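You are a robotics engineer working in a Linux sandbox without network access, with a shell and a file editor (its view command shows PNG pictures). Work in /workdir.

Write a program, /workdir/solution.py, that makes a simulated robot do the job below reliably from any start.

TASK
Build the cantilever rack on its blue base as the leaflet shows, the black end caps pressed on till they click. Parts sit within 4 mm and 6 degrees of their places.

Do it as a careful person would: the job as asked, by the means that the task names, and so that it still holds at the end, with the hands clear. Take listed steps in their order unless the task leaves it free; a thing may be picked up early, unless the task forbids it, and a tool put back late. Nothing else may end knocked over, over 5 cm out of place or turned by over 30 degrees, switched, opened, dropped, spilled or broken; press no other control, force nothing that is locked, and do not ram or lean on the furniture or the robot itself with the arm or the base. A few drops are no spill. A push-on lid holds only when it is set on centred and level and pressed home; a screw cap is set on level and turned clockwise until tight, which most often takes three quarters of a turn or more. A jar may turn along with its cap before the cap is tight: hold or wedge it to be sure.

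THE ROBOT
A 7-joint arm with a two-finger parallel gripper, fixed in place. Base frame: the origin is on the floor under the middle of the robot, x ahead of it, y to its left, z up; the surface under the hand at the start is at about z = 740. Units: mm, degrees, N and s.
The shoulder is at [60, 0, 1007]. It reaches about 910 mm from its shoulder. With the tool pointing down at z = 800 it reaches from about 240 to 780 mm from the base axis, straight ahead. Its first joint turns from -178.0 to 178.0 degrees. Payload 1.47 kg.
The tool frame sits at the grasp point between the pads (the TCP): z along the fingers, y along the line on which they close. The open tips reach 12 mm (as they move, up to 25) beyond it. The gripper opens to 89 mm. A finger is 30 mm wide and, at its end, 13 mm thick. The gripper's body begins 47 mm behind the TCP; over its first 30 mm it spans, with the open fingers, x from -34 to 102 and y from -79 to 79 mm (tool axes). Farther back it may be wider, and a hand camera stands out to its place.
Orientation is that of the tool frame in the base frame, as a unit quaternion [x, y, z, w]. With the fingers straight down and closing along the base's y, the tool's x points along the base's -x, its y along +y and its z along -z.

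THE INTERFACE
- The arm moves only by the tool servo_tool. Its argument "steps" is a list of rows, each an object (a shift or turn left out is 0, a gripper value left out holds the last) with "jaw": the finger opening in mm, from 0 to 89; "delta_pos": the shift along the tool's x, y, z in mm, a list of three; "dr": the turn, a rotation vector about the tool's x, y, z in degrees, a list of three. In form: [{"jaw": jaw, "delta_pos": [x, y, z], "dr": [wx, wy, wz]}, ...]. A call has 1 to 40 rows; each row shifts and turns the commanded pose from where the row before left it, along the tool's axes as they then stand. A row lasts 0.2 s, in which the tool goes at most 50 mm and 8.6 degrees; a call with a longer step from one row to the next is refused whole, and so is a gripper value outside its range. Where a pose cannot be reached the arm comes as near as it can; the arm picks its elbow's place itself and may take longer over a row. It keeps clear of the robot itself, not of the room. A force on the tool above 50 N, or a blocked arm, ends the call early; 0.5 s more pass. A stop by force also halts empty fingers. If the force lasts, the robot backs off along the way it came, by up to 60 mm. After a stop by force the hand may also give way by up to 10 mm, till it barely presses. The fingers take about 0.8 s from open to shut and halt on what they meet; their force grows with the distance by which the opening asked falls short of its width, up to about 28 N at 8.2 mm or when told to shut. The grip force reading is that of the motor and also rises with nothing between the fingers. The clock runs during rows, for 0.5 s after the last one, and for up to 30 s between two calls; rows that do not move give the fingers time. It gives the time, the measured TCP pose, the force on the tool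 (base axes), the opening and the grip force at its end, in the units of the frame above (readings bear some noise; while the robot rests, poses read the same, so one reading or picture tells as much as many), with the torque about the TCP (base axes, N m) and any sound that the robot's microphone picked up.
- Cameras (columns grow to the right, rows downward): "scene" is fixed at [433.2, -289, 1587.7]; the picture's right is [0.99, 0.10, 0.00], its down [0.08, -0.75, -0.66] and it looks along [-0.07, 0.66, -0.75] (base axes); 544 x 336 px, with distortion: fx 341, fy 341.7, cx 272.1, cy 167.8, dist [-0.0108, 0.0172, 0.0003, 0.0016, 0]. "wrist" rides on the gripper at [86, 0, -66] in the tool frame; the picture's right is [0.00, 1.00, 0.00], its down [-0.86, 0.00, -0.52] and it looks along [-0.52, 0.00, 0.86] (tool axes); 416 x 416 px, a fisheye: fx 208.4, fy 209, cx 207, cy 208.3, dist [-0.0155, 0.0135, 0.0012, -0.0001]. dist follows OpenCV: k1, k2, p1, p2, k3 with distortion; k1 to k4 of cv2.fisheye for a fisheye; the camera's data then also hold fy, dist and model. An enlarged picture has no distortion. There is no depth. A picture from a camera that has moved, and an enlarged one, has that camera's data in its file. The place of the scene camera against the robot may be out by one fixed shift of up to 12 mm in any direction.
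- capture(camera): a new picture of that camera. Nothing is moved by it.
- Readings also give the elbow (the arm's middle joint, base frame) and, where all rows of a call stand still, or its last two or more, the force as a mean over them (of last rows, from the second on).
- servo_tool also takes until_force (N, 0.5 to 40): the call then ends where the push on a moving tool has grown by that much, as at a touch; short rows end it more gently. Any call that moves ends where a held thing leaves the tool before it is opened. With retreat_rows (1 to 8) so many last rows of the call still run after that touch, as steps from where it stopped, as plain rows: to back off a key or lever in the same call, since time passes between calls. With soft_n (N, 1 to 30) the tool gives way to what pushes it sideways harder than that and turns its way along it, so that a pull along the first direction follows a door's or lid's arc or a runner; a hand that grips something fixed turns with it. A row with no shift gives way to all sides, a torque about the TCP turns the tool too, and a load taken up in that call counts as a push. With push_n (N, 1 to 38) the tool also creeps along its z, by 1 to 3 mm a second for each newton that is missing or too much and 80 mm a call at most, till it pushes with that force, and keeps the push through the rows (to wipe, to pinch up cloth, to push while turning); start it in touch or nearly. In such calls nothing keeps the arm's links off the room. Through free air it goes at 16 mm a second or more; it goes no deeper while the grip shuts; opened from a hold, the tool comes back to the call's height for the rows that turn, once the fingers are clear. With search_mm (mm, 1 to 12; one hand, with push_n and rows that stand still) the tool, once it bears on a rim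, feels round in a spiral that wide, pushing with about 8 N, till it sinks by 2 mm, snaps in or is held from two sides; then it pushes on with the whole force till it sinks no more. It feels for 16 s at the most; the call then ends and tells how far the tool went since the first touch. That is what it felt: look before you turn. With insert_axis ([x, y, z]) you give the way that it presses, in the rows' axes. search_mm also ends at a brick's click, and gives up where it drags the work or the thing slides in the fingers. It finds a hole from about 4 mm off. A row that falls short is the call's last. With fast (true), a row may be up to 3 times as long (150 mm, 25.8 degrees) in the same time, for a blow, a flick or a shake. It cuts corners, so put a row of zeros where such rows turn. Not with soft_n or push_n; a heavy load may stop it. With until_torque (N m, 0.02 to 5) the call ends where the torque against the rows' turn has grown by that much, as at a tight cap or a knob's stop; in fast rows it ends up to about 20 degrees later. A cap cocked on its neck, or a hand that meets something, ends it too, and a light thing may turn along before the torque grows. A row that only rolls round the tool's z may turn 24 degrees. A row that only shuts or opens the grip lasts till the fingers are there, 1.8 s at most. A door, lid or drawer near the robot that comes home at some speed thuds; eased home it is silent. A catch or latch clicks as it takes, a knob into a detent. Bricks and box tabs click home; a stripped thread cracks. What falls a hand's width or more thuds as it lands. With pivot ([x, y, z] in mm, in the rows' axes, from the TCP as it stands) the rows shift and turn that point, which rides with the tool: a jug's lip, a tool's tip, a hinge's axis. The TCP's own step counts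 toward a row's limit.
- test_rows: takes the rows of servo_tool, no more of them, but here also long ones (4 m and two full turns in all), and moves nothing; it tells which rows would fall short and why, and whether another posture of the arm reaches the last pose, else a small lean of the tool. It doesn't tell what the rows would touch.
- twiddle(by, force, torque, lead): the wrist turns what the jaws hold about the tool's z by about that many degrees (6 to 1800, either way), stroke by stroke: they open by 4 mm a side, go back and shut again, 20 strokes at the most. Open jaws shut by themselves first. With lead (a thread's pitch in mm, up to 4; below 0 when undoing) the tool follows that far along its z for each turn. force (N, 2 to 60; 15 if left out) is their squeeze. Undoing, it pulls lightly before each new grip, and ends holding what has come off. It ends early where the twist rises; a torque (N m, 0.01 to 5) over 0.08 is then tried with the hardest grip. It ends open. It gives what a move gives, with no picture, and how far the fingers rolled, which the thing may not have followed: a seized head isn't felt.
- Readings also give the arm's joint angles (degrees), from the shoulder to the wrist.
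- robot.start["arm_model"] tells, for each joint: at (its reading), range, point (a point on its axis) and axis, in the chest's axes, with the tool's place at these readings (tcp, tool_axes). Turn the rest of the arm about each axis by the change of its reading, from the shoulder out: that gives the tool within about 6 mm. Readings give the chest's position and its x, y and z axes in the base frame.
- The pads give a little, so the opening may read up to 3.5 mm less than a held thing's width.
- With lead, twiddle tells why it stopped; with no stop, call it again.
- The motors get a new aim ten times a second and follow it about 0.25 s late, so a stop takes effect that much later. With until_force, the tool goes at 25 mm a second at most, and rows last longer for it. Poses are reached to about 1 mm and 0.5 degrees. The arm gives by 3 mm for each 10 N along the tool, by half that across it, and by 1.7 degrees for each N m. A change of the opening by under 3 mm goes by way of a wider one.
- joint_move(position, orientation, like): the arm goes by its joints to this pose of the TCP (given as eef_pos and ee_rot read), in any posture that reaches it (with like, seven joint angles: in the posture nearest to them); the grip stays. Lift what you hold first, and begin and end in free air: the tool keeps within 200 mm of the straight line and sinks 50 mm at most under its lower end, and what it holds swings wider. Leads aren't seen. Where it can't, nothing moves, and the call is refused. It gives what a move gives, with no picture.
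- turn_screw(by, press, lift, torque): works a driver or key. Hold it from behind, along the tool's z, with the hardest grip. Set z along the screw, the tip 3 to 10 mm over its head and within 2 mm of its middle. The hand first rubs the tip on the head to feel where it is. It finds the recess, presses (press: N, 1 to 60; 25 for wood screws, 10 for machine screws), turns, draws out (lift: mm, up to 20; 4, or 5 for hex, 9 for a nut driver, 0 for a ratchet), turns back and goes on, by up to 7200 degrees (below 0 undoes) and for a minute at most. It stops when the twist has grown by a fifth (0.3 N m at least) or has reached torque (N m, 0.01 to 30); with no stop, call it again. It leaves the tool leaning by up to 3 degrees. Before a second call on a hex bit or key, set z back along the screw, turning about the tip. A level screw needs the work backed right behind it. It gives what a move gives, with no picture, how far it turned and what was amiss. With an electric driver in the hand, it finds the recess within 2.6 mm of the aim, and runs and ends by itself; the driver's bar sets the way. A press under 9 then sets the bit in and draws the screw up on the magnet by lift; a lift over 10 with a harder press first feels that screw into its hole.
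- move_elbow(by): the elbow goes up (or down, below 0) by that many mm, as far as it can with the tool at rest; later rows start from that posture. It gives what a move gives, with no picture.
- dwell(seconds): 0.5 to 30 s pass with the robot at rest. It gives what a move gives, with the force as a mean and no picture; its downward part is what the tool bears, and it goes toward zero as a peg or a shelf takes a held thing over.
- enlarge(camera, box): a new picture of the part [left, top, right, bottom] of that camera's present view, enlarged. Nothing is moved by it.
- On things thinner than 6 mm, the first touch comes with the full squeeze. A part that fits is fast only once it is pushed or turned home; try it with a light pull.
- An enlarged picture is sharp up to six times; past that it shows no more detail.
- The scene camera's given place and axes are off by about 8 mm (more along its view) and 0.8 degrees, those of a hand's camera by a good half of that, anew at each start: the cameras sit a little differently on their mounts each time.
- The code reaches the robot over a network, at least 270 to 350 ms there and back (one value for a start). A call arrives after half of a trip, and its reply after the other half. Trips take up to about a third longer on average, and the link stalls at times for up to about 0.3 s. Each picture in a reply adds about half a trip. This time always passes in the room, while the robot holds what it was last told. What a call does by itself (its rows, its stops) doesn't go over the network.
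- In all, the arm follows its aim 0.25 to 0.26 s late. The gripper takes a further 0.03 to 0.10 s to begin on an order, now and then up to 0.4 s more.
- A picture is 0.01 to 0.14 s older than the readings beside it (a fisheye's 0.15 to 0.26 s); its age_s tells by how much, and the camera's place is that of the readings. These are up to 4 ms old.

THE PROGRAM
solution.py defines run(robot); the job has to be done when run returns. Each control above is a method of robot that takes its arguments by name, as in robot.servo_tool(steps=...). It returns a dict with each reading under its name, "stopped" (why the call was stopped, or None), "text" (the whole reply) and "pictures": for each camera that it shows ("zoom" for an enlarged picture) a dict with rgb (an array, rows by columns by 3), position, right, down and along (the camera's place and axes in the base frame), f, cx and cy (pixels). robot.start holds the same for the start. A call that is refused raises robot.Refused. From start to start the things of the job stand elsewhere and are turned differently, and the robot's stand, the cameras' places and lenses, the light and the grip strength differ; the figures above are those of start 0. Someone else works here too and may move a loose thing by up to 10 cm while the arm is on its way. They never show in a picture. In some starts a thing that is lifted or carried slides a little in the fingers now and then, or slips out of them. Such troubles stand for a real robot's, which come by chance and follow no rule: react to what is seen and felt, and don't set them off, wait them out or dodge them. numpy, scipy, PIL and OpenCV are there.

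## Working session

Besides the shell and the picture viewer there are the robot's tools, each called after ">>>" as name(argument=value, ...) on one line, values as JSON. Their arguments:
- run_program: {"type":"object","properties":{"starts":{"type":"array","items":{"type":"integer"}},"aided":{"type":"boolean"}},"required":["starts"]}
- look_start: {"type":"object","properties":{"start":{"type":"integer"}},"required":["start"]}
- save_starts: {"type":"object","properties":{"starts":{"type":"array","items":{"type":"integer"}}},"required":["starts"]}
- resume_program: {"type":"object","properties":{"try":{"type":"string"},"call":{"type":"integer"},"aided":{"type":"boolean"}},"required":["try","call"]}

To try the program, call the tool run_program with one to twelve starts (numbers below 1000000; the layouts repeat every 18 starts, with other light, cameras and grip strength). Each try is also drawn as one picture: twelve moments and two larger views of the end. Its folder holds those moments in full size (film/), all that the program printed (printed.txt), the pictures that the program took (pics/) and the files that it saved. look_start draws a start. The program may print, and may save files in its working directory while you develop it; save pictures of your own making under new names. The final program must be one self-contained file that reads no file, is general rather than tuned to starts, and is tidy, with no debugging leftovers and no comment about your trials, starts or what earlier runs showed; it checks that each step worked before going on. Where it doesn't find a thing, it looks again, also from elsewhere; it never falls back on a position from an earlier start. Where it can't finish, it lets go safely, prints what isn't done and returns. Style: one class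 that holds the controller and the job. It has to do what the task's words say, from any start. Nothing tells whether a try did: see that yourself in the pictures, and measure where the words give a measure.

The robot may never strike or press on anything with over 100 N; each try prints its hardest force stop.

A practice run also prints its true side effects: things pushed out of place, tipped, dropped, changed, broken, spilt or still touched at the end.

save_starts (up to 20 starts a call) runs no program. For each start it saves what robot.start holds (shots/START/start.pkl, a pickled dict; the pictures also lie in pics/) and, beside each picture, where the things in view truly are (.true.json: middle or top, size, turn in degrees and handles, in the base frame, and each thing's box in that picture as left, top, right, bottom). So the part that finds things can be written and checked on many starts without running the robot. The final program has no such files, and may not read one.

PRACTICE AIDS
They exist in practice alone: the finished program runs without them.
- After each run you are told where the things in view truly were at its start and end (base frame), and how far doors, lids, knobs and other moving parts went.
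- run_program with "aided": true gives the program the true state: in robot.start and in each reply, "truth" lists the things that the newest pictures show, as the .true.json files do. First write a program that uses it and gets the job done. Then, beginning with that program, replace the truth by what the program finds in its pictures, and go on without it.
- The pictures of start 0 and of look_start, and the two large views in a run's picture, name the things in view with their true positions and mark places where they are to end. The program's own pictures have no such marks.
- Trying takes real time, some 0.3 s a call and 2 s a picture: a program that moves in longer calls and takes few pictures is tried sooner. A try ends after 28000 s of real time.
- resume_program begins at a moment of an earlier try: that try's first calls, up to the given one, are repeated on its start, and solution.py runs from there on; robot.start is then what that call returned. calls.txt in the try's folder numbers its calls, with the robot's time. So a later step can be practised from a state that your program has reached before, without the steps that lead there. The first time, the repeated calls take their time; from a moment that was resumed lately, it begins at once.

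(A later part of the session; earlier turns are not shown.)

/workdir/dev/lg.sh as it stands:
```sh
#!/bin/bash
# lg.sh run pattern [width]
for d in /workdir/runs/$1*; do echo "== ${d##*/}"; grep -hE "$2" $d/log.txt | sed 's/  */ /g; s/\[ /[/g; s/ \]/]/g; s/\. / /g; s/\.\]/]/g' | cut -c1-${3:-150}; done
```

>>> run_program(starts=[618,624,625,626,627,628,629,630,631,632,633,635], aided=true)

```text
start 618: the program ran to its end; ended at 3528 s after 2088 calls; force stops 0; side effects: none; picture: runs/045_start618/film.png
truly, at the start (base frame, mm): blue rack base middle [337.0, 273.0, 771.0], turned -42.0 degrees; blue upright middle [427.0, 393.0, 780.0], turned -139.0 degrees; blue upright middle [540.0, 163.0, 860.0], turned 49.0 degrees; orange arm middle [32.0, 513.0, 750.0], turned -176.0 degrees; orange arm middle [267.0, 423.0, 753.0], turned 145.0 degrees; yellow stop pin middle [547.0, -27.0, 759.0], turned 43.0 degrees; orange arm middle [203.0, 425.0, 774.0], turned -43.0 degrees; yellow stop pin middle [467.0, 317.0, 759.0], turned 39.0 degrees; orange arm middle [172.0, 679.0, 750.0], turned -4.0 degrees; yellow stop pin middle [432.0, 123.0, 765.0], turned -27.0 degrees; orange arm middle [182.0, 509.0, 773.0], turned -40.0 degrees; yellow stop pin middle [311.0, 143.0, 759.0], turned 28.0 degrees; orange arm middle [154.0, 352.0, 751.0], turned 65.0 degrees; yellow stop pin middle [627.0, 612.0, 747.0], turned -78.0 degrees; green back tie middle [637.0, 371.0, 747.0], turned -40.0 degrees; green back tie middle [425.0, 477.0, 762.0], turned -44.0 degrees
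truly, at the end (base frame, mm): blue rack base middle [340.0, 276.0, 771.0], turned -46.0 degrees; blue upright middle [438.0, 247.0, 882.0], turned -46.0 degrees; blue upright middle [312.0, 376.0, 882.0], turned -46.0 degrees; orange arm middle [268.0, 333.0, 798.0], turned -46.0 degrees; yellow stop pin middle [369.0, 174.0, 831.0], turned -34.0 degrees; orange arm middle [268.0, 333.0, 876.0], turned -46.0 degrees; yellow stop pin middle [240.0, 305.0, 824.0], turned -13.0 degrees; orange arm middle [394.0, 204.0, 798.0], turned -46.0 degrees; yellow stop pin middle [604.0, -65.0, 759.0], turned -25.0 degrees; orange arm middle [379.0, 583.0, 755.0], turned -21.0 degrees; yellow stop pin middle [432.0, 123.0, 765.0], turned -27.0 degrees; orange arm middle [5.0, 558.0, 750.0], turned -23.0 degrees; yellow stop pin middle [311.0, 143.0, 759.0], turned 28.0 degrees; orange arm middle [530.0, 144.0, 761.0], turned 150.0 degrees; yellow stop pin middle [626.0, 606.0, 747.0], turned 102.0 degrees; green back tie middle [389.0, 326.0, 917.0], turned -46.0 degrees
Traceback (most recent call last):
  File "solution.py", line 2662, in run
    try: b.run()
         ~~~~~^^
  File "solution.py", line 2599, in run
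    self.build()
    ~~~~~~~~~~^^
  File "solution.py", line 2581, in build
    if troubles > 25 or not self.advance():
                            ~~~~~~~~~~~~^^
  File "solution.py", line 2645, in advance
    if time.time()-s.t0>limit: raise TimeUp
                               ^^^^^^^^^^^^
<run_path>.TimeUp
542 real 2507 cpu 493

start 624: the program ran to its end; ended at 1615 s after 895 calls; force stops 0; side effects: none; picture: runs/045_start624/film.png
truly, at the start (base frame, mm): blue rack base middle [199.0, 375.0, 771.0], turned 3.0 degrees; blue upright middle [389.0, 578.0, 878.0], turned 77.0 degrees; blue upright middle [565.0, 540.0, 860.0], turned -73.0 degrees; orange arm middle [-120.0, 305.0, 756.0], turned 92.0 degrees; yellow stop pin middle [427.0, 324.0, 759.0], turned -28.0 degrees; orange arm middle [0.0, 298.0, 750.0], turned 99.0 degrees; yellow stop pin middle [379.0, 287.0, 759.0], turned 128.0 degrees; orange arm middle [-148.0, 538.0, 758.0], turned -90.0 degrees; yellow stop pin middle [536.0, 435.0, 759.0], turned -103.0 degrees; orange arm middle [-195.0, 423.0, 750.0], turned -7.0 degrees; yellow stop pin middle [361.0, 646.0, 759.0], turned 2.0 degrees; orange arm middle [-75.0, 529.0, 774.0], turned 0.0 degrees; yellow stop pin middle [503.0, 449.0, 759.0], turned -65.0 degrees; orange arm middle [47.0, 436.0, 750.0], turned 16.0 degrees; yellow stop pin middle [132.0, 255.0, 759.0], turned -56.0 degrees; green back tie middle [157.0, 559.0, 762.0], turned 166.0 degrees
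truly, at the end (base frame, mm): blue rack base middle [199.0, 375.0, 771.0], turned 3.0 degrees; blue upright middle [107.0, 420.0, 882.0], turned 3.0 degrees; blue upright middle [287.0, 428.0, 882.0], turned 3.0 degrees; orange arm middle [110.0, 358.0, 876.0], turned 3.0 degrees; yellow stop pin middle [111.0, 319.0, 901.0], turned 29.0 degrees; orange arm middle [110.0, 359.0, 798.0], turned 3.0 degrees; yellow stop pin middle [292.0, 327.0, 901.0], turned -174.0 degrees; orange arm middle [290.0, 365.0, 954.0], turned 3.0 degrees; yellow stop pin middle [292.0, 328.0, 823.0], turned 41.0 degrees; orange arm middle [110.0, 357.0, 954.0], turned 3.0 degrees; yellow stop pin middle [292.0, 326.0, 979.0], turned 55.0 degrees; orange arm middle [290.0, 367.0, 798.0], turned 3.0 degrees; yellow stop pin middle [112.0, 320.0, 823.0], turned 89.0 degrees; orange arm middle [290.0, 366.0, 876.0], turned 3.0 degrees; yellow stop pin middle [112.0, 317.0, 979.0], turned -52.0 degrees; green back tie middle [196.0, 445.0, 817.0], turned 3.0 degrees
The rack is built.
175 real 1352 cpu 186

start 625: the program ran to its end; ended at 1889 s after 1070 calls; force stops 0; side effects: none; picture: runs/045_start625/film.png
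truly, at the start (base frame, mm): blue rack base middle [277.0, 412.0, 771.0], turned -1.0 degrees; blue upright middle [557.0, 466.0, 860.0], turned 159.0 degrees; blue upright middle [665.0, 439.0, 860.0], turned -164.0 degrees; orange arm middle [-104.0, 425.0, 755.0], turned 92.0 degrees; yellow stop pin middle [678.0, 288.0, 759.0], turned 169.0 degrees; orange arm middle [-52.0, 311.0, 759.0], turned 107.0 degrees; yellow stop pin middle [447.0, 661.0, 759.0], turned -71.0 degrees; orange arm middle [59.0, 310.0, 755.0], turned 78.0 degrees; yellow stop pin middle [309.0, 294.0, 759.0], turned 41.0 degrees; orange arm middle [12.0, 548.0, 762.0], turned -161.0 degrees; yellow stop pin middle [532.0, 313.0, 759.0], turned -90.0 degrees; orange arm middle [-129.0, 527.0, 750.0], turned 174.0 degrees; yellow stop pin middle [609.0, 394.0, 759.0], turned -126.0 degrees; orange arm middle [102.0, 533.0, 762.0], turned 140.0 degrees; yellow stop pin middle [366.0, 288.0, 759.0], turned -92.0 degrees; green back tie middle [271.0, 534.0, 762.0], turned -1.0 degrees
truly, at the end (base frame, mm): blue rack base middle [277.0, 412.0, 771.0], turned -1.0 degrees; blue upright middle [188.0, 463.0, 882.0], turned -1.0 degrees; blue upright middle [368.0, 458.0, 882.0], turned -1.0 degrees; orange arm middle [366.0, 398.0, 798.0], turned -1.0 degrees; yellow stop pin middle [186.0, 361.0, 979.0], turned -179.0 degrees; orange arm middle [187.0, 400.0, 954.0], turned -1.0 degrees; yellow stop pin middle [366.0, 356.0, 979.0], turned -35.0 degrees; orange arm middle [186.0, 402.0, 798.0], turned -1.0 degrees; yellow stop pin middle [366.0, 357.0, 901.0], turned -12.0 degrees; orange arm middle [367.0, 396.0, 954.0], turned -1.0 degrees; yellow stop pin middle [186.0, 362.0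, 901.0], turned 68.0 degrees; orange arm middle [366.0, 397.0, 876.0], turned -1.0 degrees; yellow stop pin middle [366.0, 358.0, 823.0], turned -54.0 degrees; orange arm middle [187.0, 401.0, 876.0], turned -1.0 degrees; yellow stop pin middle [185.0, 363.0, 823.0], turned -57.0 degrees; green back tie middle [279.0, 482.0, 817.0], turned -1.0 degrees
The rack is built.
198 real 1451 cpu 141

start 626: the program ran to its end; ended at 1600 s after 901 calls; force stops 0; side effects: none; picture: runs/045_start626/film.png
truly, at the start (base frame, mm): blue rack base middle [332.0, 305.0, 771.0], turned -44.0 degrees; blue upright middle [545.0, 24.0, 860.0], turned 130.0 degrees; blue upright middle [503.0, -52.0, 860.0], turned 133.0 degrees; orange arm middle [152.0, 504.0, 774.0], turned -179.0 degrees; yellow stop pin middle [494.0, 242.0, 759.0], turned -50.0 degrees; orange arm middle [243.0, 232.0, 750.0], turned 44.0 degrees; yellow stop pin middle [673.0, 106.0, 759.0], turned 100.0 degrees; orange arm middle [276.0, 461.0, 755.0], turned 117.0 degrees; yellow stop pin middle [647.0, 463.0, 759.0], turned -18.0 degrees; orange arm middle [207.0, 605.0, 774.0], turned -44.0 degrees; yellow stop pin middle [750.0, 375.0, 759.0], turned -28.0 degrees; orange arm middle [124.0, 658.0, 750.0], turned 106.0 degrees; yellow stop pin middle [420.0, 36.0, 759.0], turned 5.0 degrees; orange arm middle [50.0, 450.0, 759.0], turned 1.0 degrees; yellow stop pin middle [346.0, 117.0, 759.0], turned -37.0 degrees; green back tie middle [462.0, 390.0, 762.0], turned -29.0 degrees
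truly, at the end (base frame, mm): blue rack base middle [332.0, 305.0, 771.0], turned -44.0 degrees; blue upright middle [302.0, 403.0, 882.0], turned -44.0 degrees; blue upright middle [430.0, 277.0, 882.0], turned -44.0 degrees; orange arm middle [259.0, 359.0, 798.0], turned -44.0 degrees; yellow stop pin middle [359.0, 205.0, 979.0], turned 149.0 degrees; orange arm middle [258.0, 358.0, 954.0], turned -44.0 degrees; yellow stop pin middle [232.0, 331.0, 823.0], turned 97.0 degrees; orange arm middle [258.0, 359.0, 876.0], turned -44.0 degrees; yellow stop pin middle [360.0, 205.0, 901.0], turned 54.0 degrees; orange arm middle [388.0, 234.0, 798.0], turned -44.0 degrees; yellow stop pin middle [230.0, 330.0, 979.0], turned -110.0 degrees; orange arm middle [387.0, 233.0, 876.0], turned -44.0 degrees; yellow stop pin middle [361.0, 206.0, 823.0], turned -147.0 degrees; orange arm middle [386.0, 233.0, 954.0], turned -44.0 degrees; yellow stop pin middle [231.0, 331.0, 901.0], turned -73.0 degrees; green back tie middle [380.0, 354.0, 917.0], turned -44.0 degrees
The rack is built.
174 real 1310 cpu 154

start 627: the program ran to its end; ended at 1190 s after 706 calls; force stops 0; side effects: none; picture: runs/045_start627/film.png
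truly, at the start (base frame, mm): blue rack base middle [350.0, -270.0, 771.0], turned -90.0 degrees; blue upright middle [452.0, -548.0, 878.0], turned 39.0 degrees; blue upright middle [565.0, -638.0, 860.0], turned 96.0 degrees; orange arm middle [488.0, 131.0, 750.0], turned 40.0 degrees; yellow stop pin middle [232.0, -541.0, 759.0], turned 171.0 degrees; orange arm middle [217.0, -273.0, 750.0], turned 0.0 degrees; yellow stop pin middle [502.0, -427.0, 759.0], turned 95.0 degrees; orange arm middle [336.0, 120.0, 750.0], turned 150.0 degrees; yellow stop pin middle [582.0, -499.0, 759.0], turned -22.0 degrees; orange arm middle [454.0, -106.0, 774.0], turned 44.0 degrees; yellow stop pin middle [351.0, -671.0, 759.0], turned 16.0 degrees; orange arm middle [559.0, 65.0, 750.0], turned 176.0 degrees; yellow stop pin middle [339.0, -407.0, 759.0], turned -7.0 degrees; orange arm middle [384.0, -101.0, 759.0], turned 50.0 degrees; yellow stop pin middle [229.0, -508.0, 759.0], turned -131.0 degrees; green back tie middle [500.0, -281.0, 762.0], turned -98.0 degrees
truly, at the end (base frame, mm): blue rack base middle [350.0, -270.0, 771.0], turned -90.0 degrees; blue upright middle [399.0, -180.0, 882.0], turned -90.0 degrees; blue upright middle [399.0, -360.0, 882.0], turned -90.0 degrees; orange arm middle [337.0, -360.0, 876.0], turned -90.0 degrees; yellow stop pin middle [299.0, -181.0, 823.0], turned 113.0 degrees; orange arm middle [338.0, -360.0, 798.0], turned -90.0 degrees; yellow stop pin middle [297.0, -361.0, 901.0], turned -18.0 degrees; orange arm middle [337.0, -181.0, 876.0], turned -90.0 degrees; yellow stop pin middle [297.0, -361.0, 979.0], turned 14.0 degrees; orange arm middle [336.0, -361.0, 954.0], turned -90.0 degrees; yellow stop pin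 middle [297.0, -181.0, 979.0], turned -122.0 degrees; orange arm middle [338.0, -181.0, 798.0], turned -90.0 degrees; yellow stop pin middle [298.0, -181.0, 901.0], turned -49.0 degrees; orange arm middle [336.0, -181.0, 954.0], turned -90.0 degrees; yellow stop pin middle [299.0, -360.0, 823.0], turned 167.0 degrees; green back tie middle [420.0, -270.0, 817.0], turned -90.0 degrees
The rack is built.
140 real 948 cpu 80

start 628: the program ran to its end; ended at 1892 s after 1078 calls; force stops 0; side effects: none; picture: runs/045_start628/film.png
truly, at the start (base frame, mm): blue rack base middle [163.0, 414.0, 771.0], turned -2.0 degrees; blue upright middle [398.0, 671.0, 860.0], turned -146.0 degrees; blue upright middle [613.0, 455.0, 763.0], turned -86.0 degrees; orange arm middle [-202.0, 351.0, 750.0], turned -169.0 degrees; yellow stop pin middle [545.0, 512.0, 759.0], turned 71.0 degrees; orange arm middle [-119.0, 419.0, 759.0], turned 12.0 degrees; yellow stop pin middle [546.0, 399.0, 759.0], turned -163.0 degrees; orange arm middle [3.0, 428.0, 759.0], turned -142.0 degrees; yellow stop pin middle [397.0, 307.0, 759.0], turned -158.0 degrees; orange arm middle [-132.0, 506.0, 774.0], turned -143.0 degrees; yellow stop pin middle [622.0, 392.0, 759.0], turned -90.0 degrees; orange arm middle [-8.0, 274.0, 761.0], turned 96.0 degrees; yellow stop pin middle [582.0, 273.0, 759.0], turned -77.0 degrees; orange arm middle [-207.0, 582.0, 750.0], turned 8.0 degrees; yellow stop pin middle [409.0, 472.0, 759.0], turned -94.0 degrees; green back tie middle [182.0, 541.0, 762.0], turned 1.0 degrees
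truly, at the end (base frame, mm): blue rack base middle [163.0, 414.0, 771.0], turned -2.0 degrees; blue upright middle [75.0, 465.0, 882.0], turned -2.0 degrees; blue upright middle [255.0, 460.0, 882.0], turned -2.0 degrees; orange arm middle [253.0, 398.0, 876.0], turned -2.0 degrees; yellow stop pin middle [73.0, 363.0, 979.0], turned 72.0 degrees; orange arm middle [253.0, 398.0, 954.0], turned -2.0 degrees; yellow stop pin middle [72.0, 364.0, 901.0], turned -112.0 degrees; orange arm middle [73.0, 403.0, 954.0], turned -2.0 degrees; yellow stop pin middle [72.0, 364.0, 823.0], turned -5.0 degrees; orange arm middle [253.0, 399.0, 798.0], turned -2.0 degrees; yellow stop pin middle [251.0, 359.0, 901.0], turned -51.0 degrees; orange arm middle [73.0, 404.0, 876.0], turned -2.0 degrees; yellow stop pin middle [252.0, 358.0, 979.0], turned 55.0 degrees; orange arm middle [73.0, 404.0, 798.0], turned -2.0 degrees; green back tie middle [165.0, 484.0, 817.0], turned -2.0 degrees; green back tie middle [166.0, 483.0, 917.0], turned -2.0 degrees
The rack is built.
197 real 1460 cpu 167

start 629: the program ran to its end; ended at 1392 s after 840 calls; force stops 0; side effects: none; picture: runs/045_start629/film.png
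truly, at the start (base frame, mm): blue rack base middle [447.0, 177.0, 771.0], turned -93.0 degrees; blue upright middle [364.0, -36.0, 773.0], turned -86.0 degrees; blue upright middle [578.0, 32.0, 860.0], turned 42.0 degrees; orange arm middle [513.0, 480.0, 765.0], turned -131.0 degrees; yellow stop pin middle [438.0, 35.0, 759.0], turned 117.0 degrees; orange arm middle [327.0, 416.0, 757.0], turned -1.0 degrees; yellow stop pin middle [512.0, -287.0, 759.0], turned -56.0 degrees; orange arm middle [323.0, 321.0, 750.0], turned 129.0 degrees; yellow stop pin middle [684.0, -117.0, 759.0], turned 45.0 degrees; orange arm middle [404.0, 571.0, 750.0], turned -114.0 degrees; yellow stop pin middle [503.0, -171.0, 759.0], turned -141.0 degrees; orange arm middle [662.0, 409.0, 750.0], turned 172.0 degrees; yellow stop pin middle [342.0, -78.0, 759.0], turned -171.0 degrees; orange arm middle [486.0, 344.0, 772.0], turned 176.0 degrees; yellow stop pin middle [329.0, -154.0, 759.0], turned -56.0 degrees; green back tie middle [725.0, 131.0, 747.0], turned 56.0 degrees
truly, at the end (base frame, mm): blue rack base middle [447.0, 177.0, 771.0], turned -93.0 degrees; blue upright middle [491.0, 85.0, 882.0], turned -93.0 degrees; blue upright middle [500.0, 265.0, 882.0], turned -93.0 degrees; orange arm middle [430.0, 88.0, 798.0], turned -93.0 degrees; yellow stop pin middle [389.0, 90.0, 979.0], turned -70.0 degrees; orange arm middle [438.0, 268.0, 876.0], turned -93.0 degrees; yellow stop pin middle [400.0, 270.0, 823.0], turned 1.0 degrees; orange arm middle [430.0, 88.0, 876.0], turned -93.0 degrees; yellow stop pin middle [399.0, 270.0, 901.0], turned 45.0 degrees; orange arm middle [439.0, 268.0, 798.0], turned -93.0 degrees; yellow stop pin middle [391.0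, 89.0, 823.0], turned 168.0 degrees; orange arm middle [429.0, 88.0, 954.0], turned -93.0 degrees; yellow stop pin middle [398.0, 270.0, 979.0], turned 58.0 degrees; orange arm middle [437.0, 268.0, 954.0], turned -93.0 degrees; yellow stop pin middle [390.0, 90.0, 901.0], turned 97.0 degrees; green back tie middle [515.0, 174.0, 917.0], turned -93.0 degrees
The rack is built.
163 real 1089 cpu 97

start 630: the program ran to its end; ended at 2720 s after 1600 calls; force stops 0; side effects: none; picture: runs/045_start630/film.png
truly, at the start (base frame, mm): blue rack base middle [262.0, 375.0, 771.0], turned -48.0 degrees; blue upright middle [705.0, 274.0, 860.0], turned -17.0 degrees; blue upright middle [602.0, 323.0, 878.0], turned -112.0 degrees; orange arm middle [-5.0, 618.0, 774.0], turned -61.0 degrees; yellow stop pin middle [468.0, 388.0, 759.0], turned 28.0 degrees; orange arm middle [22.0, 569.0, 774.0], turned -61.0 degrees; yellow stop pin middle [413.0, 37.0, 759.0], turned 177.0 degrees; orange arm middle [-58.0, 664.0, 750.0], turned 149.0 degrees; yellow stop pin middle [350.0, 108.0, 759.0], turned -162.0 degrees; orange arm middle [137.0, 704.0, 773.0], turned -37.0 degrees; yellow stop pin middle [294.0, 203.0, 759.0], turned 148.0 degrees; orange arm middle [147.0, 567.0, 774.0], turned -15.0 degrees; yellow stop pin middle [621.0, 149.0, 759.0], turned -17.0 degrees; orange arm middle [-12.0, 469.0, 746.0], turned 153.0 degrees; yellow stop pin middle [528.0, 181.0, 759.0], turned -156.0 degrees; green back tie middle [433.0, 483.0, 762.0], turned 80.0 degrees
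truly, at the end (base frame, mm): blue rack base middle [262.0, 375.0, 771.0], turned -48.0 degrees; blue upright middle [239.0, 474.0, 882.0], turned -48.0 degrees; blue upright middle [358.0, 340.0, 882.0], turned -48.0 degrees; orange arm middle [193.0, 434.0, 876.0], turned -48.0 degrees; yellow stop pin middle [283.0, 273.0, 901.0], turned 44.0 degrees; orange arm middle [193.0, 434.0, 798.0], turned -48.0 degrees; yellow stop pin middle [163.0, 408.0, 901.0], turned 65.0 degrees; orange arm middle [312.0, 298.0, 954.0], turned -48.0 degrees; yellow stop pin middle [283.0, 272.0, 979.0], turned 139.0 degrees; orange arm middle [313.0, 299.0, 798.0], turned -48.0 degrees; yellow stop pin middle [162.0, 407.0, 979.0], turned -71.0 degrees; orange arm middle [312.0, 299.0, 876.0], turned -48.0 degrees; yellow stop pin middle [164.0, 409.0, 823.0], turned -37.0 degrees; orange arm middle [192.0, 433.0, 954.0], turned -48.0 degrees; yellow stop pin middle [284.0, 273.0, 823.0], turned 148.0 degrees; green back tie middle [315.0, 421.0, 817.0], turned -48.0 degrees
The rack is built.
294 real 1912 cpu 259

start 631: the program ran to its end; ended at 2442 s after 1491 calls; force stops 0; side effects: none; picture: runs/045_start631/film.png
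truly, at the start (base frame, mm): blue rack base middle [398.0, 310.0, 771.0], turned -41.0 degrees; blue upright middle [443.0, 121.0, 860.0], turned -152.0 degrees; blue upright middle [685.0, 326.0, 860.0], turned -179.0 degrees; orange arm middle [310.0, 548.0, 774.0], turned -99.0 degrees; yellow stop pin middle [704.0, 66.0, 759.0], turned 174.0 degrees; orange arm middle [104.0, 547.0, 750.0], turned -123.0 degrees; yellow stop pin middle [336.0, 186.0, 759.0], turned -77.0 degrees; orange arm middle [109.0, 456.0, 750.0], turned -147.0 degrees; yellow stop pin middle [396.0, 150.0, 759.0], turned -122.0 degrees; orange arm middle [187.0, 592.0, 750.0], turned -63.0 degrees; yellow stop pin middle [567.0, 283.0, 759.0], turned 25.0 degrees; orange arm middle [297.0, 717.0, 750.0], turned -95.0 degrees; yellow stop pin middle [627.0, -94.0, 759.0], turned 103.0 degrees; orange arm middle [390.0, 482.0, 760.0], turned -74.0 degrees; yellow stop pin middle [609.0, -18.0, 759.0], turned 84.0 degrees; green back tie middle [498.0, 405.0, 762.0], turned -35.0 degrees
truly, at the end (base frame, mm): blue rack base middle [398.0, 310.0, 771.0], turned -41.0 degrees; blue upright middle [498.0, 289.0, 882.0], turned -41.0 degrees; blue upright middle [362.0, 406.0, 882.0], turned -41.0 degrees; orange arm middle [459.0, 243.0, 798.0], turned -41.0 degrees; yellow stop pin middle [433.0, 213.0, 823.0], turned -99.0 degrees; orange arm middle [321.0, 359.0, 876.0], turned -41.0 degrees; yellow stop pin middle [296.0, 328.0, 979.0], turned 144.0 degrees; orange arm middle [322.0, 360.0, 798.0], turned -41.0 degrees; yellow stop pin middle [433.0, 212.0, 901.0], turned -133.0 degrees; orange arm middle [458.0, 242.0, 876.0], turned -41.0 degrees; yellow stop pin middle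 [432.0, 212.0, 979.0], turned 89.0 degrees; orange arm middle [321.0, 358.0, 954.0], turned -41.0 degrees; yellow stop pin middle [295.0, 329.0, 901.0], turned 69.0 degrees; orange arm middle [458.0, 241.0, 954.0], turned -41.0 degrees; yellow stop pin middle [297.0, 330.0, 823.0], turned 105.0 degrees; green back tie middle [445.0, 364.0, 917.0], turned 140.0 degrees
Not done. Still to be fitted: cap.
367 real 1864 cpu 271

start 632: the program ran to its end; ended at 1571 s after 895 calls; force stops 0; side effects: none; picture: runs/045_start632/film.png
truly, at the start (base frame, mm): blue rack base middle [332.0, 375.0, 771.0], turned -45.0 degrees; blue upright middle [487.0, 172.0, 785.0], turned -29.0 degrees; blue upright middle [595.0, 84.0, 860.0], turned 33.0 degrees; orange arm middle [148.0, 434.0, 759.0], turned 45.0 degrees; yellow stop pin middle [489.0, 112.0, 747.0], turned 45.0 degrees; orange arm middle [79.0, 649.0, 750.0], turned -7.0 degrees; yellow stop pin middle [279.0, 265.0, 759.0], turned -27.0 degrees; orange arm middle [173.0, 720.0, 755.0], turned -140.0 degrees; yellow stop pin middle [568.0, 460.0, 759.0], turned -169.0 degrees; orange arm middle [341.0, 589.0, 750.0], turned -36.0 degrees; yellow stop pin middle [221.0, 308.0, 759.0], turned -79.0 degrees; orange arm middle [193.0, 577.0, 759.0], turned 141.0 degrees; yellow stop pin middle [682.0, 176.0, 759.0], turned -97.0 degrees; orange arm middle [197.0, 504.0, 759.0], turned 144.0 degrees; yellow stop pin middle [610.0, 31.0, 759.0], turned -112.0 degrees; green back tie middle [661.0, 376.0, 747.0], turned -31.0 degrees
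truly, at the end (base frame, mm): blue rack base middle [332.0, 375.0, 771.0], turned -45.0 degrees; blue upright middle [431.0, 346.0, 882.0], turned -45.0 degrees; blue upright middle [304.0, 473.0, 882.0], turned -45.0 degrees; orange arm middle [387.0, 302.0, 876.0], turned -45.0 degrees; yellow stop pin middle [358.0, 273.0, 979.0], turned -177.0 degrees; orange arm middle [260.0, 430.0, 798.0], turned -45.0 degrees; yellow stop pin middle [232.0, 402.0, 901.0], turned 176.0 degrees; orange arm middle [388.0, 303.0, 798.0], turned -45.0 degrees; orange arm middle [386.0, 301.0, 954.0], turned -45.0 degrees; yellow stop pin middle [231.0, 402.0, 979.0], turned -100.0 degrees; orange arm middle [260.0, 430.0, 876.0], turned -45.0 degrees; yellow stop pin middle [360.0, 274.0, 901.0], turned -160.0 degrees; orange arm middle [259.0, 429.0, 954.0], turned -45.0 degrees; yellow stop pin middle [232.0, 403.0, 823.0], turned -37.0 degrees; green back tie middle [381.0, 424.0, 917.0], turned -45.0 degrees; green back tie middle [382.0, 424.0, 817.0], turned -45.0 degrees
The rack is built.
173 real 1264 cpu 141

start 633: the program ran to its end; ended at 1436 s after 820 calls; force stops 0; side effects: none; picture: runs/045_start633/film.png
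truly, at the start (base frame, mm): blue rack base middle [135.0, 453.0, 771.0], turned -4.0 degrees; blue upright middle [507.0, 450.0, 860.0], turned -45.0 degrees; blue upright middle [413.0, 356.0, 860.0], turned -169.0 degrees; orange arm middle [-193.0, 408.0, 763.0], turned 23.0 degrees; yellow stop pin middle [498.0, 550.0, 759.0], turned -97.0 degrees; orange arm middle [-304.0, 528.0, 750.0], turned -173.0 degrees; yellow stop pin middle [453.0, 515.0, 759.0], turned 44.0 degrees; orange arm middle [-111.0, 455.0, 774.0], turned -3.0 degrees; yellow stop pin middle [497.0, 336.0, 759.0], turned -100.0 degrees; orange arm middle [-38.0, 336.0, 750.0], turned 83.0 degrees; yellow stop pin middle [317.0, 337.0, 759.0], turned 137.0 degrees; orange arm middle [-167.0, 570.0, 774.0], turned 140.0 degrees; yellow stop pin middle [438.0, 410.0, 759.0], turned -71.0 degrees; orange arm middle [-32.0, 624.0, 763.0], turned 28.0 degrees; yellow stop pin middle [217.0, 325.0, 759.0], turned 98.0 degrees; green back tie middle [228.0, 715.0, 747.0], turned -76.0 degrees
truly, at the end (base frame, mm): blue rack base middle [135.0, 453.0, 771.0], turned -4.0 degrees; blue upright middle [49.0, 507.0, 882.0], turned -4.0 degrees; blue upright middle [228.0, 496.0, 882.0], turned -3.0 degrees; orange arm middle [45.0, 445.0, 876.0], turned -4.0 degrees; yellow stop pin middle [222.0, 394.0, 979.0], turned -25.0 degrees; orange arm middle [44.0, 445.0, 954.0], turned -4.0 degrees; yellow stop pin middle [223.0, 396.0, 823.0], turned -165.0 degrees; orange arm middle [225.0, 434.0, 876.0], turned -3.0 degrees; yellow stop pin middle [43.0, 407.0, 823.0], turned 48.0 degrees; orange arm middle [225.0, 435.0, 798.0], turned -3.0 degrees; yellow stop pin middle [223.0, 395.0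, 901.0], turned -176.0 degrees; orange arm middle [45.0, 446.0, 798.0], turned -4.0 degrees; yellow stop pin middle [42.0, 406.0, 901.0], turned -26.0 degrees; orange arm middle [225.0, 434.0, 954.0], turned -3.0 degrees; yellow stop pin middle [42.0, 405.0, 979.0], turned 103.0 degrees; green back tie middle [140.0, 521.0, 917.0], turned -4.0 degrees
The rack is built.
155 real 1144 cpu 107

start 635: the program ran to its end; ended at 2167 s after 1306 calls; force stops 0; side effects: none; picture: runs/045_start635/film.png
truly, at the start (base frame, mm): blue rack base middle [336.0, 367.0, 771.0], turned -91.0 degrees; blue upright middle [428.0, 635.0, 860.0], turned 0.0 degrees; blue upright middle [749.0, 502.0, 860.0], turned 69.0 degrees; orange arm middle [-74.0, 309.0, 758.0], turned -7.0 degrees; yellow stop pin middle [472.0, 675.0, 759.0], turned 102.0 degrees; orange arm middle [-12.0, 581.0, 750.0], turned 3.0 degrees; yellow stop pin middle [779.0, 344.0, 759.0], turned -98.0 degrees; orange arm middle [178.0, 540.0, 750.0], turned -2.0 degrees; yellow stop pin middle [439.0, 527.0, 759.0], turned -67.0 degrees; orange arm middle [-138.0, 383.0, 750.0], turned 84.0 degrees; yellow stop pin middle [477.0, 336.0, 759.0], turned -120.0 degrees; orange arm middle [40.0, 498.0, 774.0], turned -7.0 degrees; yellow stop pin middle [460.0, 414.0, 759.0], turned 92.0 degrees; orange arm middle [-53.0, 490.0, 758.0], turned -90.0 degrees; yellow stop pin middle [691.0, 291.0, 759.0], turned 162.0 degrees; green back tie middle [309.0, 516.0, 762.0], turned 3.0 degrees
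truly, at the end (base frame, mm): blue rack base middle [336.0, 367.0, 771.0], turned -91.0 degrees; blue upright middle [386.0, 456.0, 882.0], turned -91.0 degrees; blue upright middle [384.0, 276.0, 882.0], turned -91.0 degrees; orange arm middle [324.0, 457.0, 954.0], turned -91.0 degrees; yellow stop pin middle [284.0, 277.0, 823.0], turned -153.0 degrees; orange arm middle [325.0, 458.0, 876.0], turned -91.0 degrees; yellow stop pin middle [285.0, 458.0, 979.0], turned -71.0 degrees; orange arm middle [323.0, 277.0, 798.0], turned -91.0 degrees; yellow stop pin middle [283.0, 277.0, 901.0], turned 53.0 degrees; orange arm middle [322.0, 277.0, 876.0], turned -91.0 degrees; yellow stop pin middle [282.0, 278.0, 979.0], turned -115.0 degrees; orange arm middle [325.0, 457.0, 798.0], turned -91.0 degrees; yellow stop pin middle [285.0, 459.0, 901.0], turned -98.0 degrees; orange arm middle [321.0, 277.0, 954.0], turned -91.0 degrees; yellow stop pin middle [286.0, 458.0, 823.0], turned 39.0 degrees; green back tie middle [405.0, 366.0, 917.0], turned -91.0 degrees
The rack is built.
277 real 1741 cpu 208
```

```bash
cd /workdir/dev; for r in 045_start631 045_start630 045_start635; do ./lg.sh $r "STUCK|ODD.*(leant|thud|reach|snap|pop)|UNSEAT|examine|shoved|pushed|search|errand|stock| inspect " 140; done
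```

```text
== 045_start631
121 324s stock [] [('cap', array([752., 19., 750]), ''), ('cap', array([808., 296., 750]), '')]
121 349s errand arm [389.6 482.4 760.3]
155 427s search [526.8 446.8 763.4] []
688 1077s inspect [0.1 0.1 0.2 0 0 0] 0.66 True T[-0.4 0.9 0.5] tilt 0/0
808 1207s ODD {'heard': 'snap'}
825 1223s STUCK the fingers shut at 0 mm on the cap
836 1233s search [808.2 296.5 749.7] []
836 1234s errand cap [855.6 380.6 749.6]
847 1264s pushed [-15.5 25.2 -0.3] [1.6 0.1 -0.4] None
858 1273s search [840.3 405.6 749.9] []
858 1274s errand cap [858.3 395.9 749.6]
958 1370s stock [] [('cap', array([359., 406., 1005]), ''), ('cap', array([858., 396., 750]), '')]
958 1372s errand cap [858.4 395.8 749.5]
970 1391s pushed [-3.7 29.2 -0.5] [-0.2 -0.3 -0.2] None
981 1400s search [854.8 424.6 749.7] []
981 1401s errand cap [865.4 405 749.5]
1081 1489s stock [] [('cap', array([359., 406., 1005]), ''), ('cap', array([865., 405., 750]), '')]
1081 1490s errand cap [865.4 404.7 749.6]
1182 1575s stock [] [('cap', array([359., 406., 1005]), ''), ('cap', array([865., 405., 750]), '')]
1182 1576s errand cap [865.4 404.8 749.5]
1283 1658s stock [] [('cap', array([359., 406., 1005]), ''), ('cap', array([865., 405., 750]), '')]
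1283 1659s errand cap [865.4 404.6 749.6]
1386 1752s stock [] [('cap', array([359., 406., 1005]), ''), ('cap', array([865., 405., 750]), '')]
1386 1753s errand cap [865.4 404.7 749.5]
1488 1843s stock [] [('cap', array([359., 406., 1005]), ''), ('cap', array([865., 405., 750]), '')]
1488 1844s errand cap [865.1 404.7 749.5]
== 045_start630
123 305s stock [] [('cap', array([330., 156., 749]), ''), ('cap', array([563., 50., 750]), '')]
1352 1681s examine arm [-0.4 0.1 -1.1 0.7 0.5 -0.2] 0.84 True T[1.2 -0.6 0.3] tilt 2/1
1420 1743s examine pin [-0.4 0 -0.3 0.4 -0.2 -22.7] 0.64 True T[1.2 -0.7 -0.1] tilt 2/1
1514 1840s ODD {'heard': 'snap'}
1548 1874s ODD {'heard': 'snap'}
1564 1886s inspect [-0.5 1.1 -0.2 0.1 0 0] 0.56 True T[1.2 0.6 -0] tilt 0/0
1575 1893s examine pin [-0.5 0.1 0.3 -0.1 -0.4 -12.6] 0.54 True T[0.2 -1 0.6] tilt 1/1
1584 1899s examine pin [-0.1 0.4 0.2 -0.3 0.2 -31.3] 0.6 True T[0.2 -0.4 0.1] tilt 1/1
1597 1909s examine pin [-0.5 0.7 0.9 0.6 -1 -2] 0.41 True T[1 -1.1 1.3] tilt 2/1
== 045_start635
118 242s stock [] [('cap', array([512., 288., 750]), ''), ('cap', array([440., 568., 750]), '')]
118 268s errand arm [-53.8 490.3 758.1]
128 427s pushed [-88.6 16 -0.3] [-0.6 0.6 -0.9] None
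139 437s search [-142.7 505.6 758] []
139 442s errand pin [472.2 674.9 759.5]
177 499s search [-198.2 467.7 759] []
177 500s errand cap [439.6 568 749.9]
211 538s search [175.1 420.4 749.5] []
280 627s inspect [-1.9 0.4 -0.2 0 0 -0.1] 0.55 True T[0.3 0.8 0.1] tilt 0/0
305 668s ODD {'heard': 'thud'}
308 671s inspect [0.1 0 0 -0 -0 0.1] 0.51 True T[0.3 0.7 0.1] tilt 0/0
308 671s STUCK the upright did not go home
317 680s search [189.5 338.4 1040.1] ['cap']
431 802s search [270 864 746] ['cap']
440 811s search [36 252 788] ['cap']
449 821s search [180 432 746] ['cap']
458 829s search [120 312 926] ['cap']
468 839s search [672 654 956] ['cap']
468 839s stock ['cap'] [('cap', array([512., 288., 750]), '')]
502 884s inspect [0.1 -0.2 -0.1 0 -0 0.1] 0.41 True T[0.2 0.6 0] tilt 0/0
524 911s search [39.9 498.4 774.5] []
599 1004s inspect [0.4 -0.4 -0.1 0 -0.1 0] 0.48 True T[-0.1 0.4 0] tilt 0/0
599 1004s STUCK the tie did not go home
807 1249s inspect [0.5 -0.3 -0 0 0 -0] 0.62 True T[0.1 0.3 0.1] tilt 0/0
859 1310s search [-174.7 408 756.2] []
1119 1563s examine pin [-0.3 -0.6 -0.4 -0.9 0.4 -34.6] 0.54 False T[-0.8 -0.4 0.8] tilt 0/1
1192 1650s ODD {'heard': 'snap'}
1209 1661s STUCK the fingers shut at 0 mm on the cap
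1218 1667s search [511 287.9 750.1] []
1255 1700s search [-113.4 443.6 755.7] []
1277 1721s ODD {'heard': 'snap'}
1291 1730s inspect [0.2 -0.3 -0 -0 -0.1 -0.1] 0.6 True T[-0 0.5 0.1] tilt 0/0
1303 1739s examine pin [0.3 0.3 1.9 -0.7 -0.2 -9.4] 0.48 True T[-1.3 0.4 2] tilt 1/1
```

```bash
cd /workdir/dev; python3 - <<'EOF'
import cv2
a=cv2.imread('/workdir/runs/045_start631/film.png')[600:]
cv2.imwrite('/tmp/m.png',a)
EOF
./lg.sh 045_start631 " tie " 150 | head -50
```

```text
== 045_start631
121 377s plan tie 4.6 [497 405 763] [-9 0 20] [0.5 0 -0.9] [53 38 0 98 -40 51 115] 
129 393s confirm tie [0.5 -0.5 -0.9 -1.6 0.1 -0.1] 0.75 [0.8 1] T[-0.9 -0.4 -0] tilt 2/0
135 401s grip tie [-1.7 -0 -2.2 3.2] 0.82 0.86 0.71 T[-0.8 0.5 0.6] tilt 2/2 G[-2 -0 21]
140 412s grip tie [1.1 -0.1 -0.1 -0.8] 0.84 0.87 0.88 T[-0 -0.2 0.8] tilt 90/90 G[-3 -0 20]
245 536s plan tie 6.5 [527 447 763] [36 0 34] [0 0 -1] [41 47 0 76 -0 58 77] 
253 541s confirm tie [0.1 0 -1.2 -0.7 0.2 0] 0.87 [1 1] T?
260 549s grip tie [0.5 -0.2 -1.2 0.6] 0.73 0.76 0.90 T?
260 550s plan tie 3.1 [443 364 817] [36 -0 34] [-0 -0 -1] [40 20 -0 111 0 49 80] 
263 553s grip tie [0.2 -0 -0.2 -0.4] 0.65 0.69 0.83 T?
271 582s seated tie [0.4 -0.4 -0.2 0.2 -0 0.2] 0.9 [0.9] T?
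271 583s plan tie 5.4 [120 691 840] [-4 0 37] [0.3 0 -1] [69 48 40 107 -124 79 -44] 
280 589s confirm tie [0.4 0.5 -0.5 -0.3 -1.4 179.9] 0.83 [0.9 0.7] T[1.4 -0.1 -0.4] tilt 90/90
280 589s plan tie 5.9 [120 691 840] [4 0 37] [-0.3 0 -1] [69 48 40 106 -123 80 -44] 
289 596s confirm tie [-1.2 0 -1.9 0.7 1.4 -180] 0.89 [0.8 0.6] T[2.8 1.2 -1.6] tilt 90/90
289 597s plan tie 6.4 [122 692 838] [-4 0 37] [0.3 0 -1] [69 48 40 106 -124 80 -44] 
298 603s confirm tie [-1.1 0.2 0.5 -0.3 -1.4 180] 0.78 [0.8 0.7] T[2.5 0.7 -0.6] tilt 90/90
298 603s plan tie 6.9 [122 692 839] [4 0 37] [-0.3 0 -1] [69 48 40 106 -123 80 -44] 
307 610s confirm tie [-0.4 0.5 0.7 0.8 1 -179.9] 0.9 [0.8 0.6] T[1.7 0.6 -1] tilt 91/90
307 611s plan tie 7.4 [121 692 839] [-4 0 37] [0.3 0 -1] [69 48 40 106 -124 80 -43] 
316 617s confirm tie [-0.1 0.3 -0.7 -0.7 -0.6 179.9] 0.78 [0.9 0.6] T[2.5 0.9 -0.9] tilt 90/90
316 618s plan tie 7.9 [121 692 839] [4 0 37] [-0.3 0 -1] [69 48 40 106 -123 80 -44] 
325 624s confirm tie [0.4 0.1 1 -0.1 0.2 -0] 0.86 [0.8 0.6] T[1.7 0.3 -0.6] tilt 90/90
331 630s grip tie [0.6 -0.3 -2.5 -1.5] 0.73 0.81 0.70 T[-0.8 -0.7 1.6] tilt 90/90 G[-6 0 35]
331 631s plan tie 0.1 [444 364 917] [4 0 37] [-0.3 0 -1] [37 14 -0 102 16 68 -109] 
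337 638s grip tie [-1.5 -0.3 -2.1 2.4] 0.74 0.80 0.85 T[0.4 -0.7 2.1] tilt 0/0 G[-7 0 35]
344 646s seated tie [0.2 1.1 -0.2 -0.6 0.1 0.2] 0.91 [0.9] T[-1.6 -0.7 0.6] tilt 0/0
```

View /tmp/m.png

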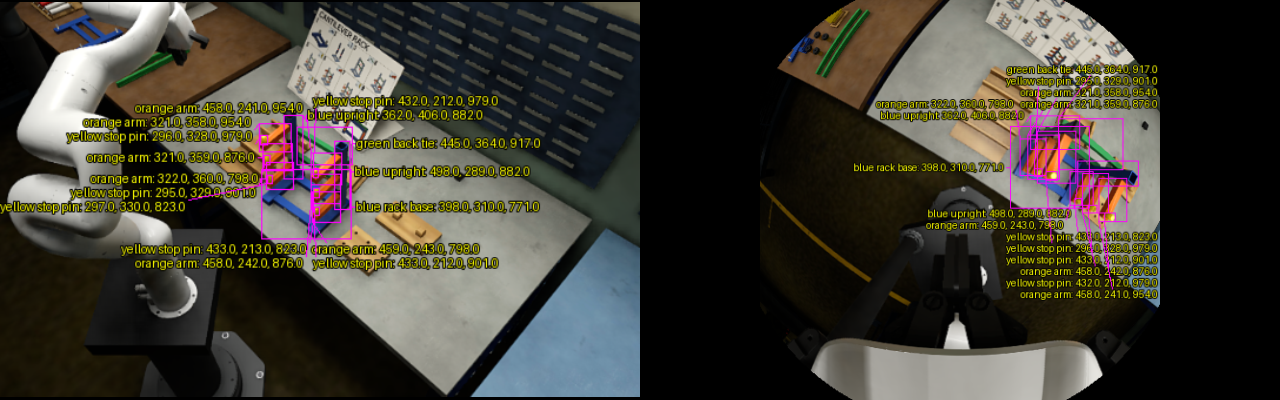

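```bash
cd /workdir/dev; grep -n -i "tie" src/b_shapes.py src/e_grasps.py src/d_vision.py | cut -c1-200; ./lr.sh 045_start631 808 826 150; ./lr.sh 045_start635 1195 1230 150;  ./lg.sh 045_start630 "plan|confirm|down" 100 | awk '{print $1,$3,$4,$5,$6,$7,$8,$9,$10,$11}' | sed -n '1,200p' | awk 'NR>8' | head -120 | cut -c1-70 | paste - - | head -50
```

```text
src/b_shapes.py:60:    'tie': shape([piece(GREEN, 100, 7.5, (5.5, 20.5))]
src/b_shapes.py:71:    'tie holder': shape([piece(WOOD, 70, 48, (0, 8))]
src/b_shapes.py:85:HOLDERS = ('arm holder', 'upright holder', 'tie holder', 'pin holder')
src/b_shapes.py:86:PARTS = ('upright', 'tie', 'arm', 'pin', 'cap')
src/e_grasps.py:11:SHOWN = {'upright': 0.25, 'tie': 0.3, 'arm': 0.5, 'pin': 0, 'cap': 0}
src/e_grasps.py:12:SEATED = {'upright': 0.45, 'tie': 0.55, 'arm': 0.65, 'pin': 0.4, 'cap': 0.4}
src/e_grasps.py:61:          'tie': grasp_table('tie', 1.4, *across('tie', 17.9 * np.arange(-4, 5))),
src/e_grasps.py:72:         'tie': ((turn(x=90), 0), (turn(x=-90), 0), (turn(y=90), 2), (turn(y=-90), 2)),
src/e_grasps.py:78:DEPTHS = {'upright': 40, 'tie': 26, 'arm': 26, 'pin': 16, 'cap': 7}
src/e_grasps.py:79:TIPS = {'upright': (0, 0, -120), 'tie': (0, -4.5, -20.5), 'arm': (0, 46, -23), 'pin': (0, 0, -19), 'cap': (0, 0, -9.5)}
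src/e_grasps.py:80:LEADS = {'upright': (0, 0, 30), 'tie': (0, 45, 15), 'arm': (0, -40, 0), 'pin': (0, 0, 25), 'cap': (0, 0, 25)}
src/e_grasps.py:98:        steps += [[empty_slot('tie', *[(post, shift(-x, 20.5, z - 5.5)) for post, x in zip(posts, SPIGOTS)])]]
src/d_vision.py:288:          'tie': (shift(z=13) @ turn(y=90), (0, 70, 78, 84, 90), ROLLS),
808 1207s ODD {'heard': 'snap'}
808 1207s in [-1.3 0.4 -1.3 -0.1 0.1 -0.1] [0.2 -0.3 0.2] stopped in row 6: snap
812 1210s seated cap [0.8 -0.3 -0.4 0.1 0.1 -0] 0.72 [0.9] 
812 1211s plan cap 8.4 [808 296 750] [-4 0 23] [0.5 0 -0.9] [18 70 0 47 27 40 -54] 
821 1220s confirm cap [0.2 0.2 0.1 -0 -0.1 0.3] 0.5 [0.9 1] 
823 1222s trim 1 [-0.4 0.6 -0.1] [0.3 -0.1 -0.1]
824 1223s took [0.2 -0.6 0.2 0.3 -0.1 -0.1] 0.3 20.4
825 1223s STUCK the fingers shut at 0 mm on the cap
1196 1653s seated cap [0.2 0.8 -0.4 -0.2 0.1 -0] 0.75 [0.9] 
1196 1653s plan cap 3.5 [512 288 750] [2 0 28] [-0.3 0 -1] [32 38 -0 94 2 63 4] 
1204 1657s confirm cap [-1 0.5 0.3 -0 0.1 -0.7] 0.62 [1 0.9] 
1204 1658s holder pin holder 0.0 0.0 False [0 0]
1207 1660s trim 2 [-0.4 0.2 0.1] [0.3 -0 0]
1208 1660s took [-0.3 -0.4 -0 0.3 -0 0] 0.0 15.7
1209 1661s STUCK the fingers shut at 0 mm on the cap
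1218 1667s search [511 287.9 750.1] []
1218 1667s plan cap 11.3 [447 312 750] [17 0 23] [-0.5 0 -0.9] [36 46 -0 81 6 82 10] 
1225 1672s confirm cap [-0.7 0.4 -0.3 -0 -0.2 -0.4] 0.37 [0.8 1] 
1225 1672s holder pin holder 0.0 0.0 False [0 0]
1227 1673s trim 1 [-0.2 0.1 0.4] [-0.1 0.3 -0.1]
1228 1674s took [-0.3 -0.2 -0.3 -0.1 0.3 -0.1] 24.8 20.0
192 confirm tie [-0.5 -0 1.9 0.7 -0.3 -0.1] 0.87	199 plan tie 3.1 [316 421 817] [36 0 33]
204 plan down 18.2 [498 102 840] [38 1 36]	213 down [-0.5 -0.8 -0.4 0.1 -0.3 0.1] [-0.2 -1.4
215 plan tie 12.9 [499 103 840] [36 0 34]	228 confirm tie [1.6 0.4 -1.5 0.9 0.3 0] 0.92
235 plan down 17.5 [498 102 840] [39 0 34]	240 down [-0.9 -0.6 -1.1 -0.2 -0.2 -0.1] [0 -0.4
242 plan tie 16.9 [498 103 840] [36 0 34]	256 confirm tie [1.8 0.3 3.4 -0.5 0.3 0] 0.91
264 plan down 18.3 [498 102 840] [39 1 33]	269 down [-1.2 -0.6 0.1 -0.1 0.1 0.1] [-0.2 -0.5
271 plan tie 20.9 [499 102 840] [36 0 34]	285 confirm tie [1.8 0.3 2 0.8 0.3 0] 0.91
292 plan down 18.3 [498 102 840] [39 0 33]	297 down [-0.7 -0.1 -0.7 -0.1 -0.1 0.1] [0.8 1
299 plan tie 19.5 [498 103 840] [11 0 19]	312 confirm tie [0.8 0.8 3 -0.3 0.1 0.1] 0.92
319 plan down 16.6 [498 102 840] [12 -0 19]	324 down [1.2 -0.9 0.3 0.4 0 0] [0 0
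326 plan tie 22.5 [499 102 840] [11 -6 13]	335 confirm tie [0.9 0.3 0.8 1 -0.1 0.1] 0.88
341 plan down 16.5 [498 102 840] [11 -6 13]	346 down [0.9 0.6 0.1 -0 0.2 -0.2] [-0.1 1.3
348 plan tie 19.6 [497 102 840] [61 0 13]	357 confirm tie [1.2 0.3 0.1 0.2 0.1 0.1] 0.97
365 plan down 15.9 [498 102 840] [62 -1 13]	370 down [1.1 -1.8 -1.7 -0.1 -0 0.1] [-0.4 -0.2
372 plan tie 19.7 [499 104 840] [64 0 15]	381 confirm tie [0.9 0 1.5 -1.5 -0.1 -0.1] 0.79
388 plan down 16.0 [498 102 840] [65 1 16]	393 down [4.1 -0.7 -0.1 0 -0.3 0.2] [0.4 0.2
395 plan tie 20.0 [499 102 840] [-25 0 19]	406 confirm tie [1.1 1.7 0.6 0.8 -0.5 0.1] 0.93
414 plan down 16.6 [498 102 840] [-26 -0 19]	419 down [1.4 -1.4 1.2 -0.2 -0.1 0.2] [0.4 0.6
421 plan tie 24.2 [500 102 840] [-25 -6 13]	430 confirm tie [0.7 0.1 0.2 0.9 -0.1 0.1] 0.89
437 plan down 16.4 [498 102 840] [-25 -2 12]	442 down [2.4 0.1 0.2 -0.3 -0.3 -0.3] [-0.1 -0.3
444 plan tie 24.1 [498 102 840] [66 0 17]	453 confirm tie [0.7 1.1 -1.2 -0.9 0 0.1] 0.97
460 plan down 16.2 [498 102 840] [66 -0 17]	463 plan down 16.2 [498 102 840] [69 -1 18]
468 down [-3.5 -1 0.8 0.2 -0 -0.1] [0.4 -0.3	470 plan tie 24.4 [499 102 840] [82 0 15]
479 confirm tie [0.2 0.6 -5.2 0.1 4.8 0.1] 0.97	479 plan tie 20.6 [496 106 840] [82 0 15]
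488 confirm tie [-0.2 0.2 0.1 -0.1 -0 -0] 0.97	495 plan down 16.0 [498 102 840] [82 -1 15]
500 down [1.2 -0.4 0.7 0.2 0 0] [-0.1 -0.3	502 plan tie 20.4 [499 102 840] [47 0 19]
512 confirm tie [1 0.7 0.7 0.3 0.1 0.1] 0.96	520 plan down 16.6 [498 102 840] [47 -0 19]
525 down [1.1 0.8 -1 0.1 -0.1 -0.5] [-0.4 0.3	527 plan tie 20.7 [497 103 840] [-9 0 20]
536 confirm tie [-0.3 1.6 0 1.6 0 0.1] 0.91	543 plan down 17.0 [498 102 840] [-11 -1 20]
548 down [1.1 -0.1 0.4 -0 0.2 -0.3] [-0.7 0.3	550 plan tie 21.0 [498 102 840] [26 0 20]
559 confirm tie [0.1 1 1.2 1.6 -0.2 0.1] 0.88	567 plan down 17.0 [498 102 840] [26 -1 20]
572 down [0.2 -0.1 -0.1 0 0.3 0.1] [-0.2 -0.4	574 plan tie 21.3 [498 102 840] [64 17 13]
584 confirm tie [0.3 0 2.2 -0.4 0 0.1] 0.79	590 plan tie 3.9 [316 421 817] [65 18 12]
595 plan down 16.0 [498 102 840] [71 17 12]	600 plan down 15.9 [498 102 840] [72 15 12]
605 down [0.4 -1.4 0.2 0 -0.2 0.2] [0.9 -0.3	607 plan tie 21.3 [499 102 840] [83 0 19]
617 confirm tie [0.9 0.9 -1.2 0.1 0.1 0.1] 0.94	624 plan down 17.3 [498 102 840] [83 -0 19]
629 down [1 0.1 -0.2 -0 -0.4 -0.2] [-0.4 -0.3	631 plan tie 21.4 [498 102 840] [97 0 13]
641 confirm tie [0.9 0.5 -0.2 0 0.1 0.1] 0.97	647 plan down 15.9 [498 102 840] [97 -1 13]
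652 down [1.1 0.2 0.8 0.2 0 0.1] [0.7 -0.1	654 plan tie 21.4 [498 101 840] [84 0 17]
664 confirm tie [0.4 0.4 0.9 -0.6 -0.1 -0.1] 0.8	671 plan down 16.2 [498 102 840] [83 1 17]
676 down [0.5 -1.2 1.5 -0.3 0.3 0.3] [-0.1 -0.2	678 plan tie 21.8 [500 101 840] [4 0 21]
687 confirm tie [0.6 1.5 0.9 1.7 -0.3 0.1] 0.89	696 plan down 17.6 [498 102 840] [2 -1 21]
701 down [1.2 -0.1 -0.7 -0 0.2 0.2] [-0.1 -1	703 plan tie 22.2 [498 103 840] [-7 6 13]
713 confirm tie [-0.5 -0.3 -8.3 0.1 5 0.2] 0.93	713 plan tie 23.9 [495 110 840] [47 -6 13]
724 confirm tie [0.1 -0.2 0.8 0.6 -0.3 -0.1] 0.91	731 plan down 16.6 [498 102 840] [47 -6 12]
736 down [0.4 0.7 0 0.4 -0.2 0.1] [-0.6 0.4	738 plan tie 20.1 [497 102 840] [79 0 13]
747 confirm tie [0.5 -1.2 -0.1 -1.2 -0.1 -0.1] 0.79	754 plan down 15.9 [498 102 840] [79 0 12]
759 down [0.6 0.3 -1.5 -0.1 -0.2 0.4] [0.6 0.4	761 plan tie 20.5 [497 103 840] [84 0 9]
771 confirm tie [0.9 0 -0.2 -0.3 -0.7 -0] 0.84	778 plan down 16.3 [510 270 840] [83 0 9]
783 down [0.7 -0.9 0.4 0.1 0.1 0] [-0.5 0.3	785 plan tie 20.5 [511 270 840] [100 0 15]
```

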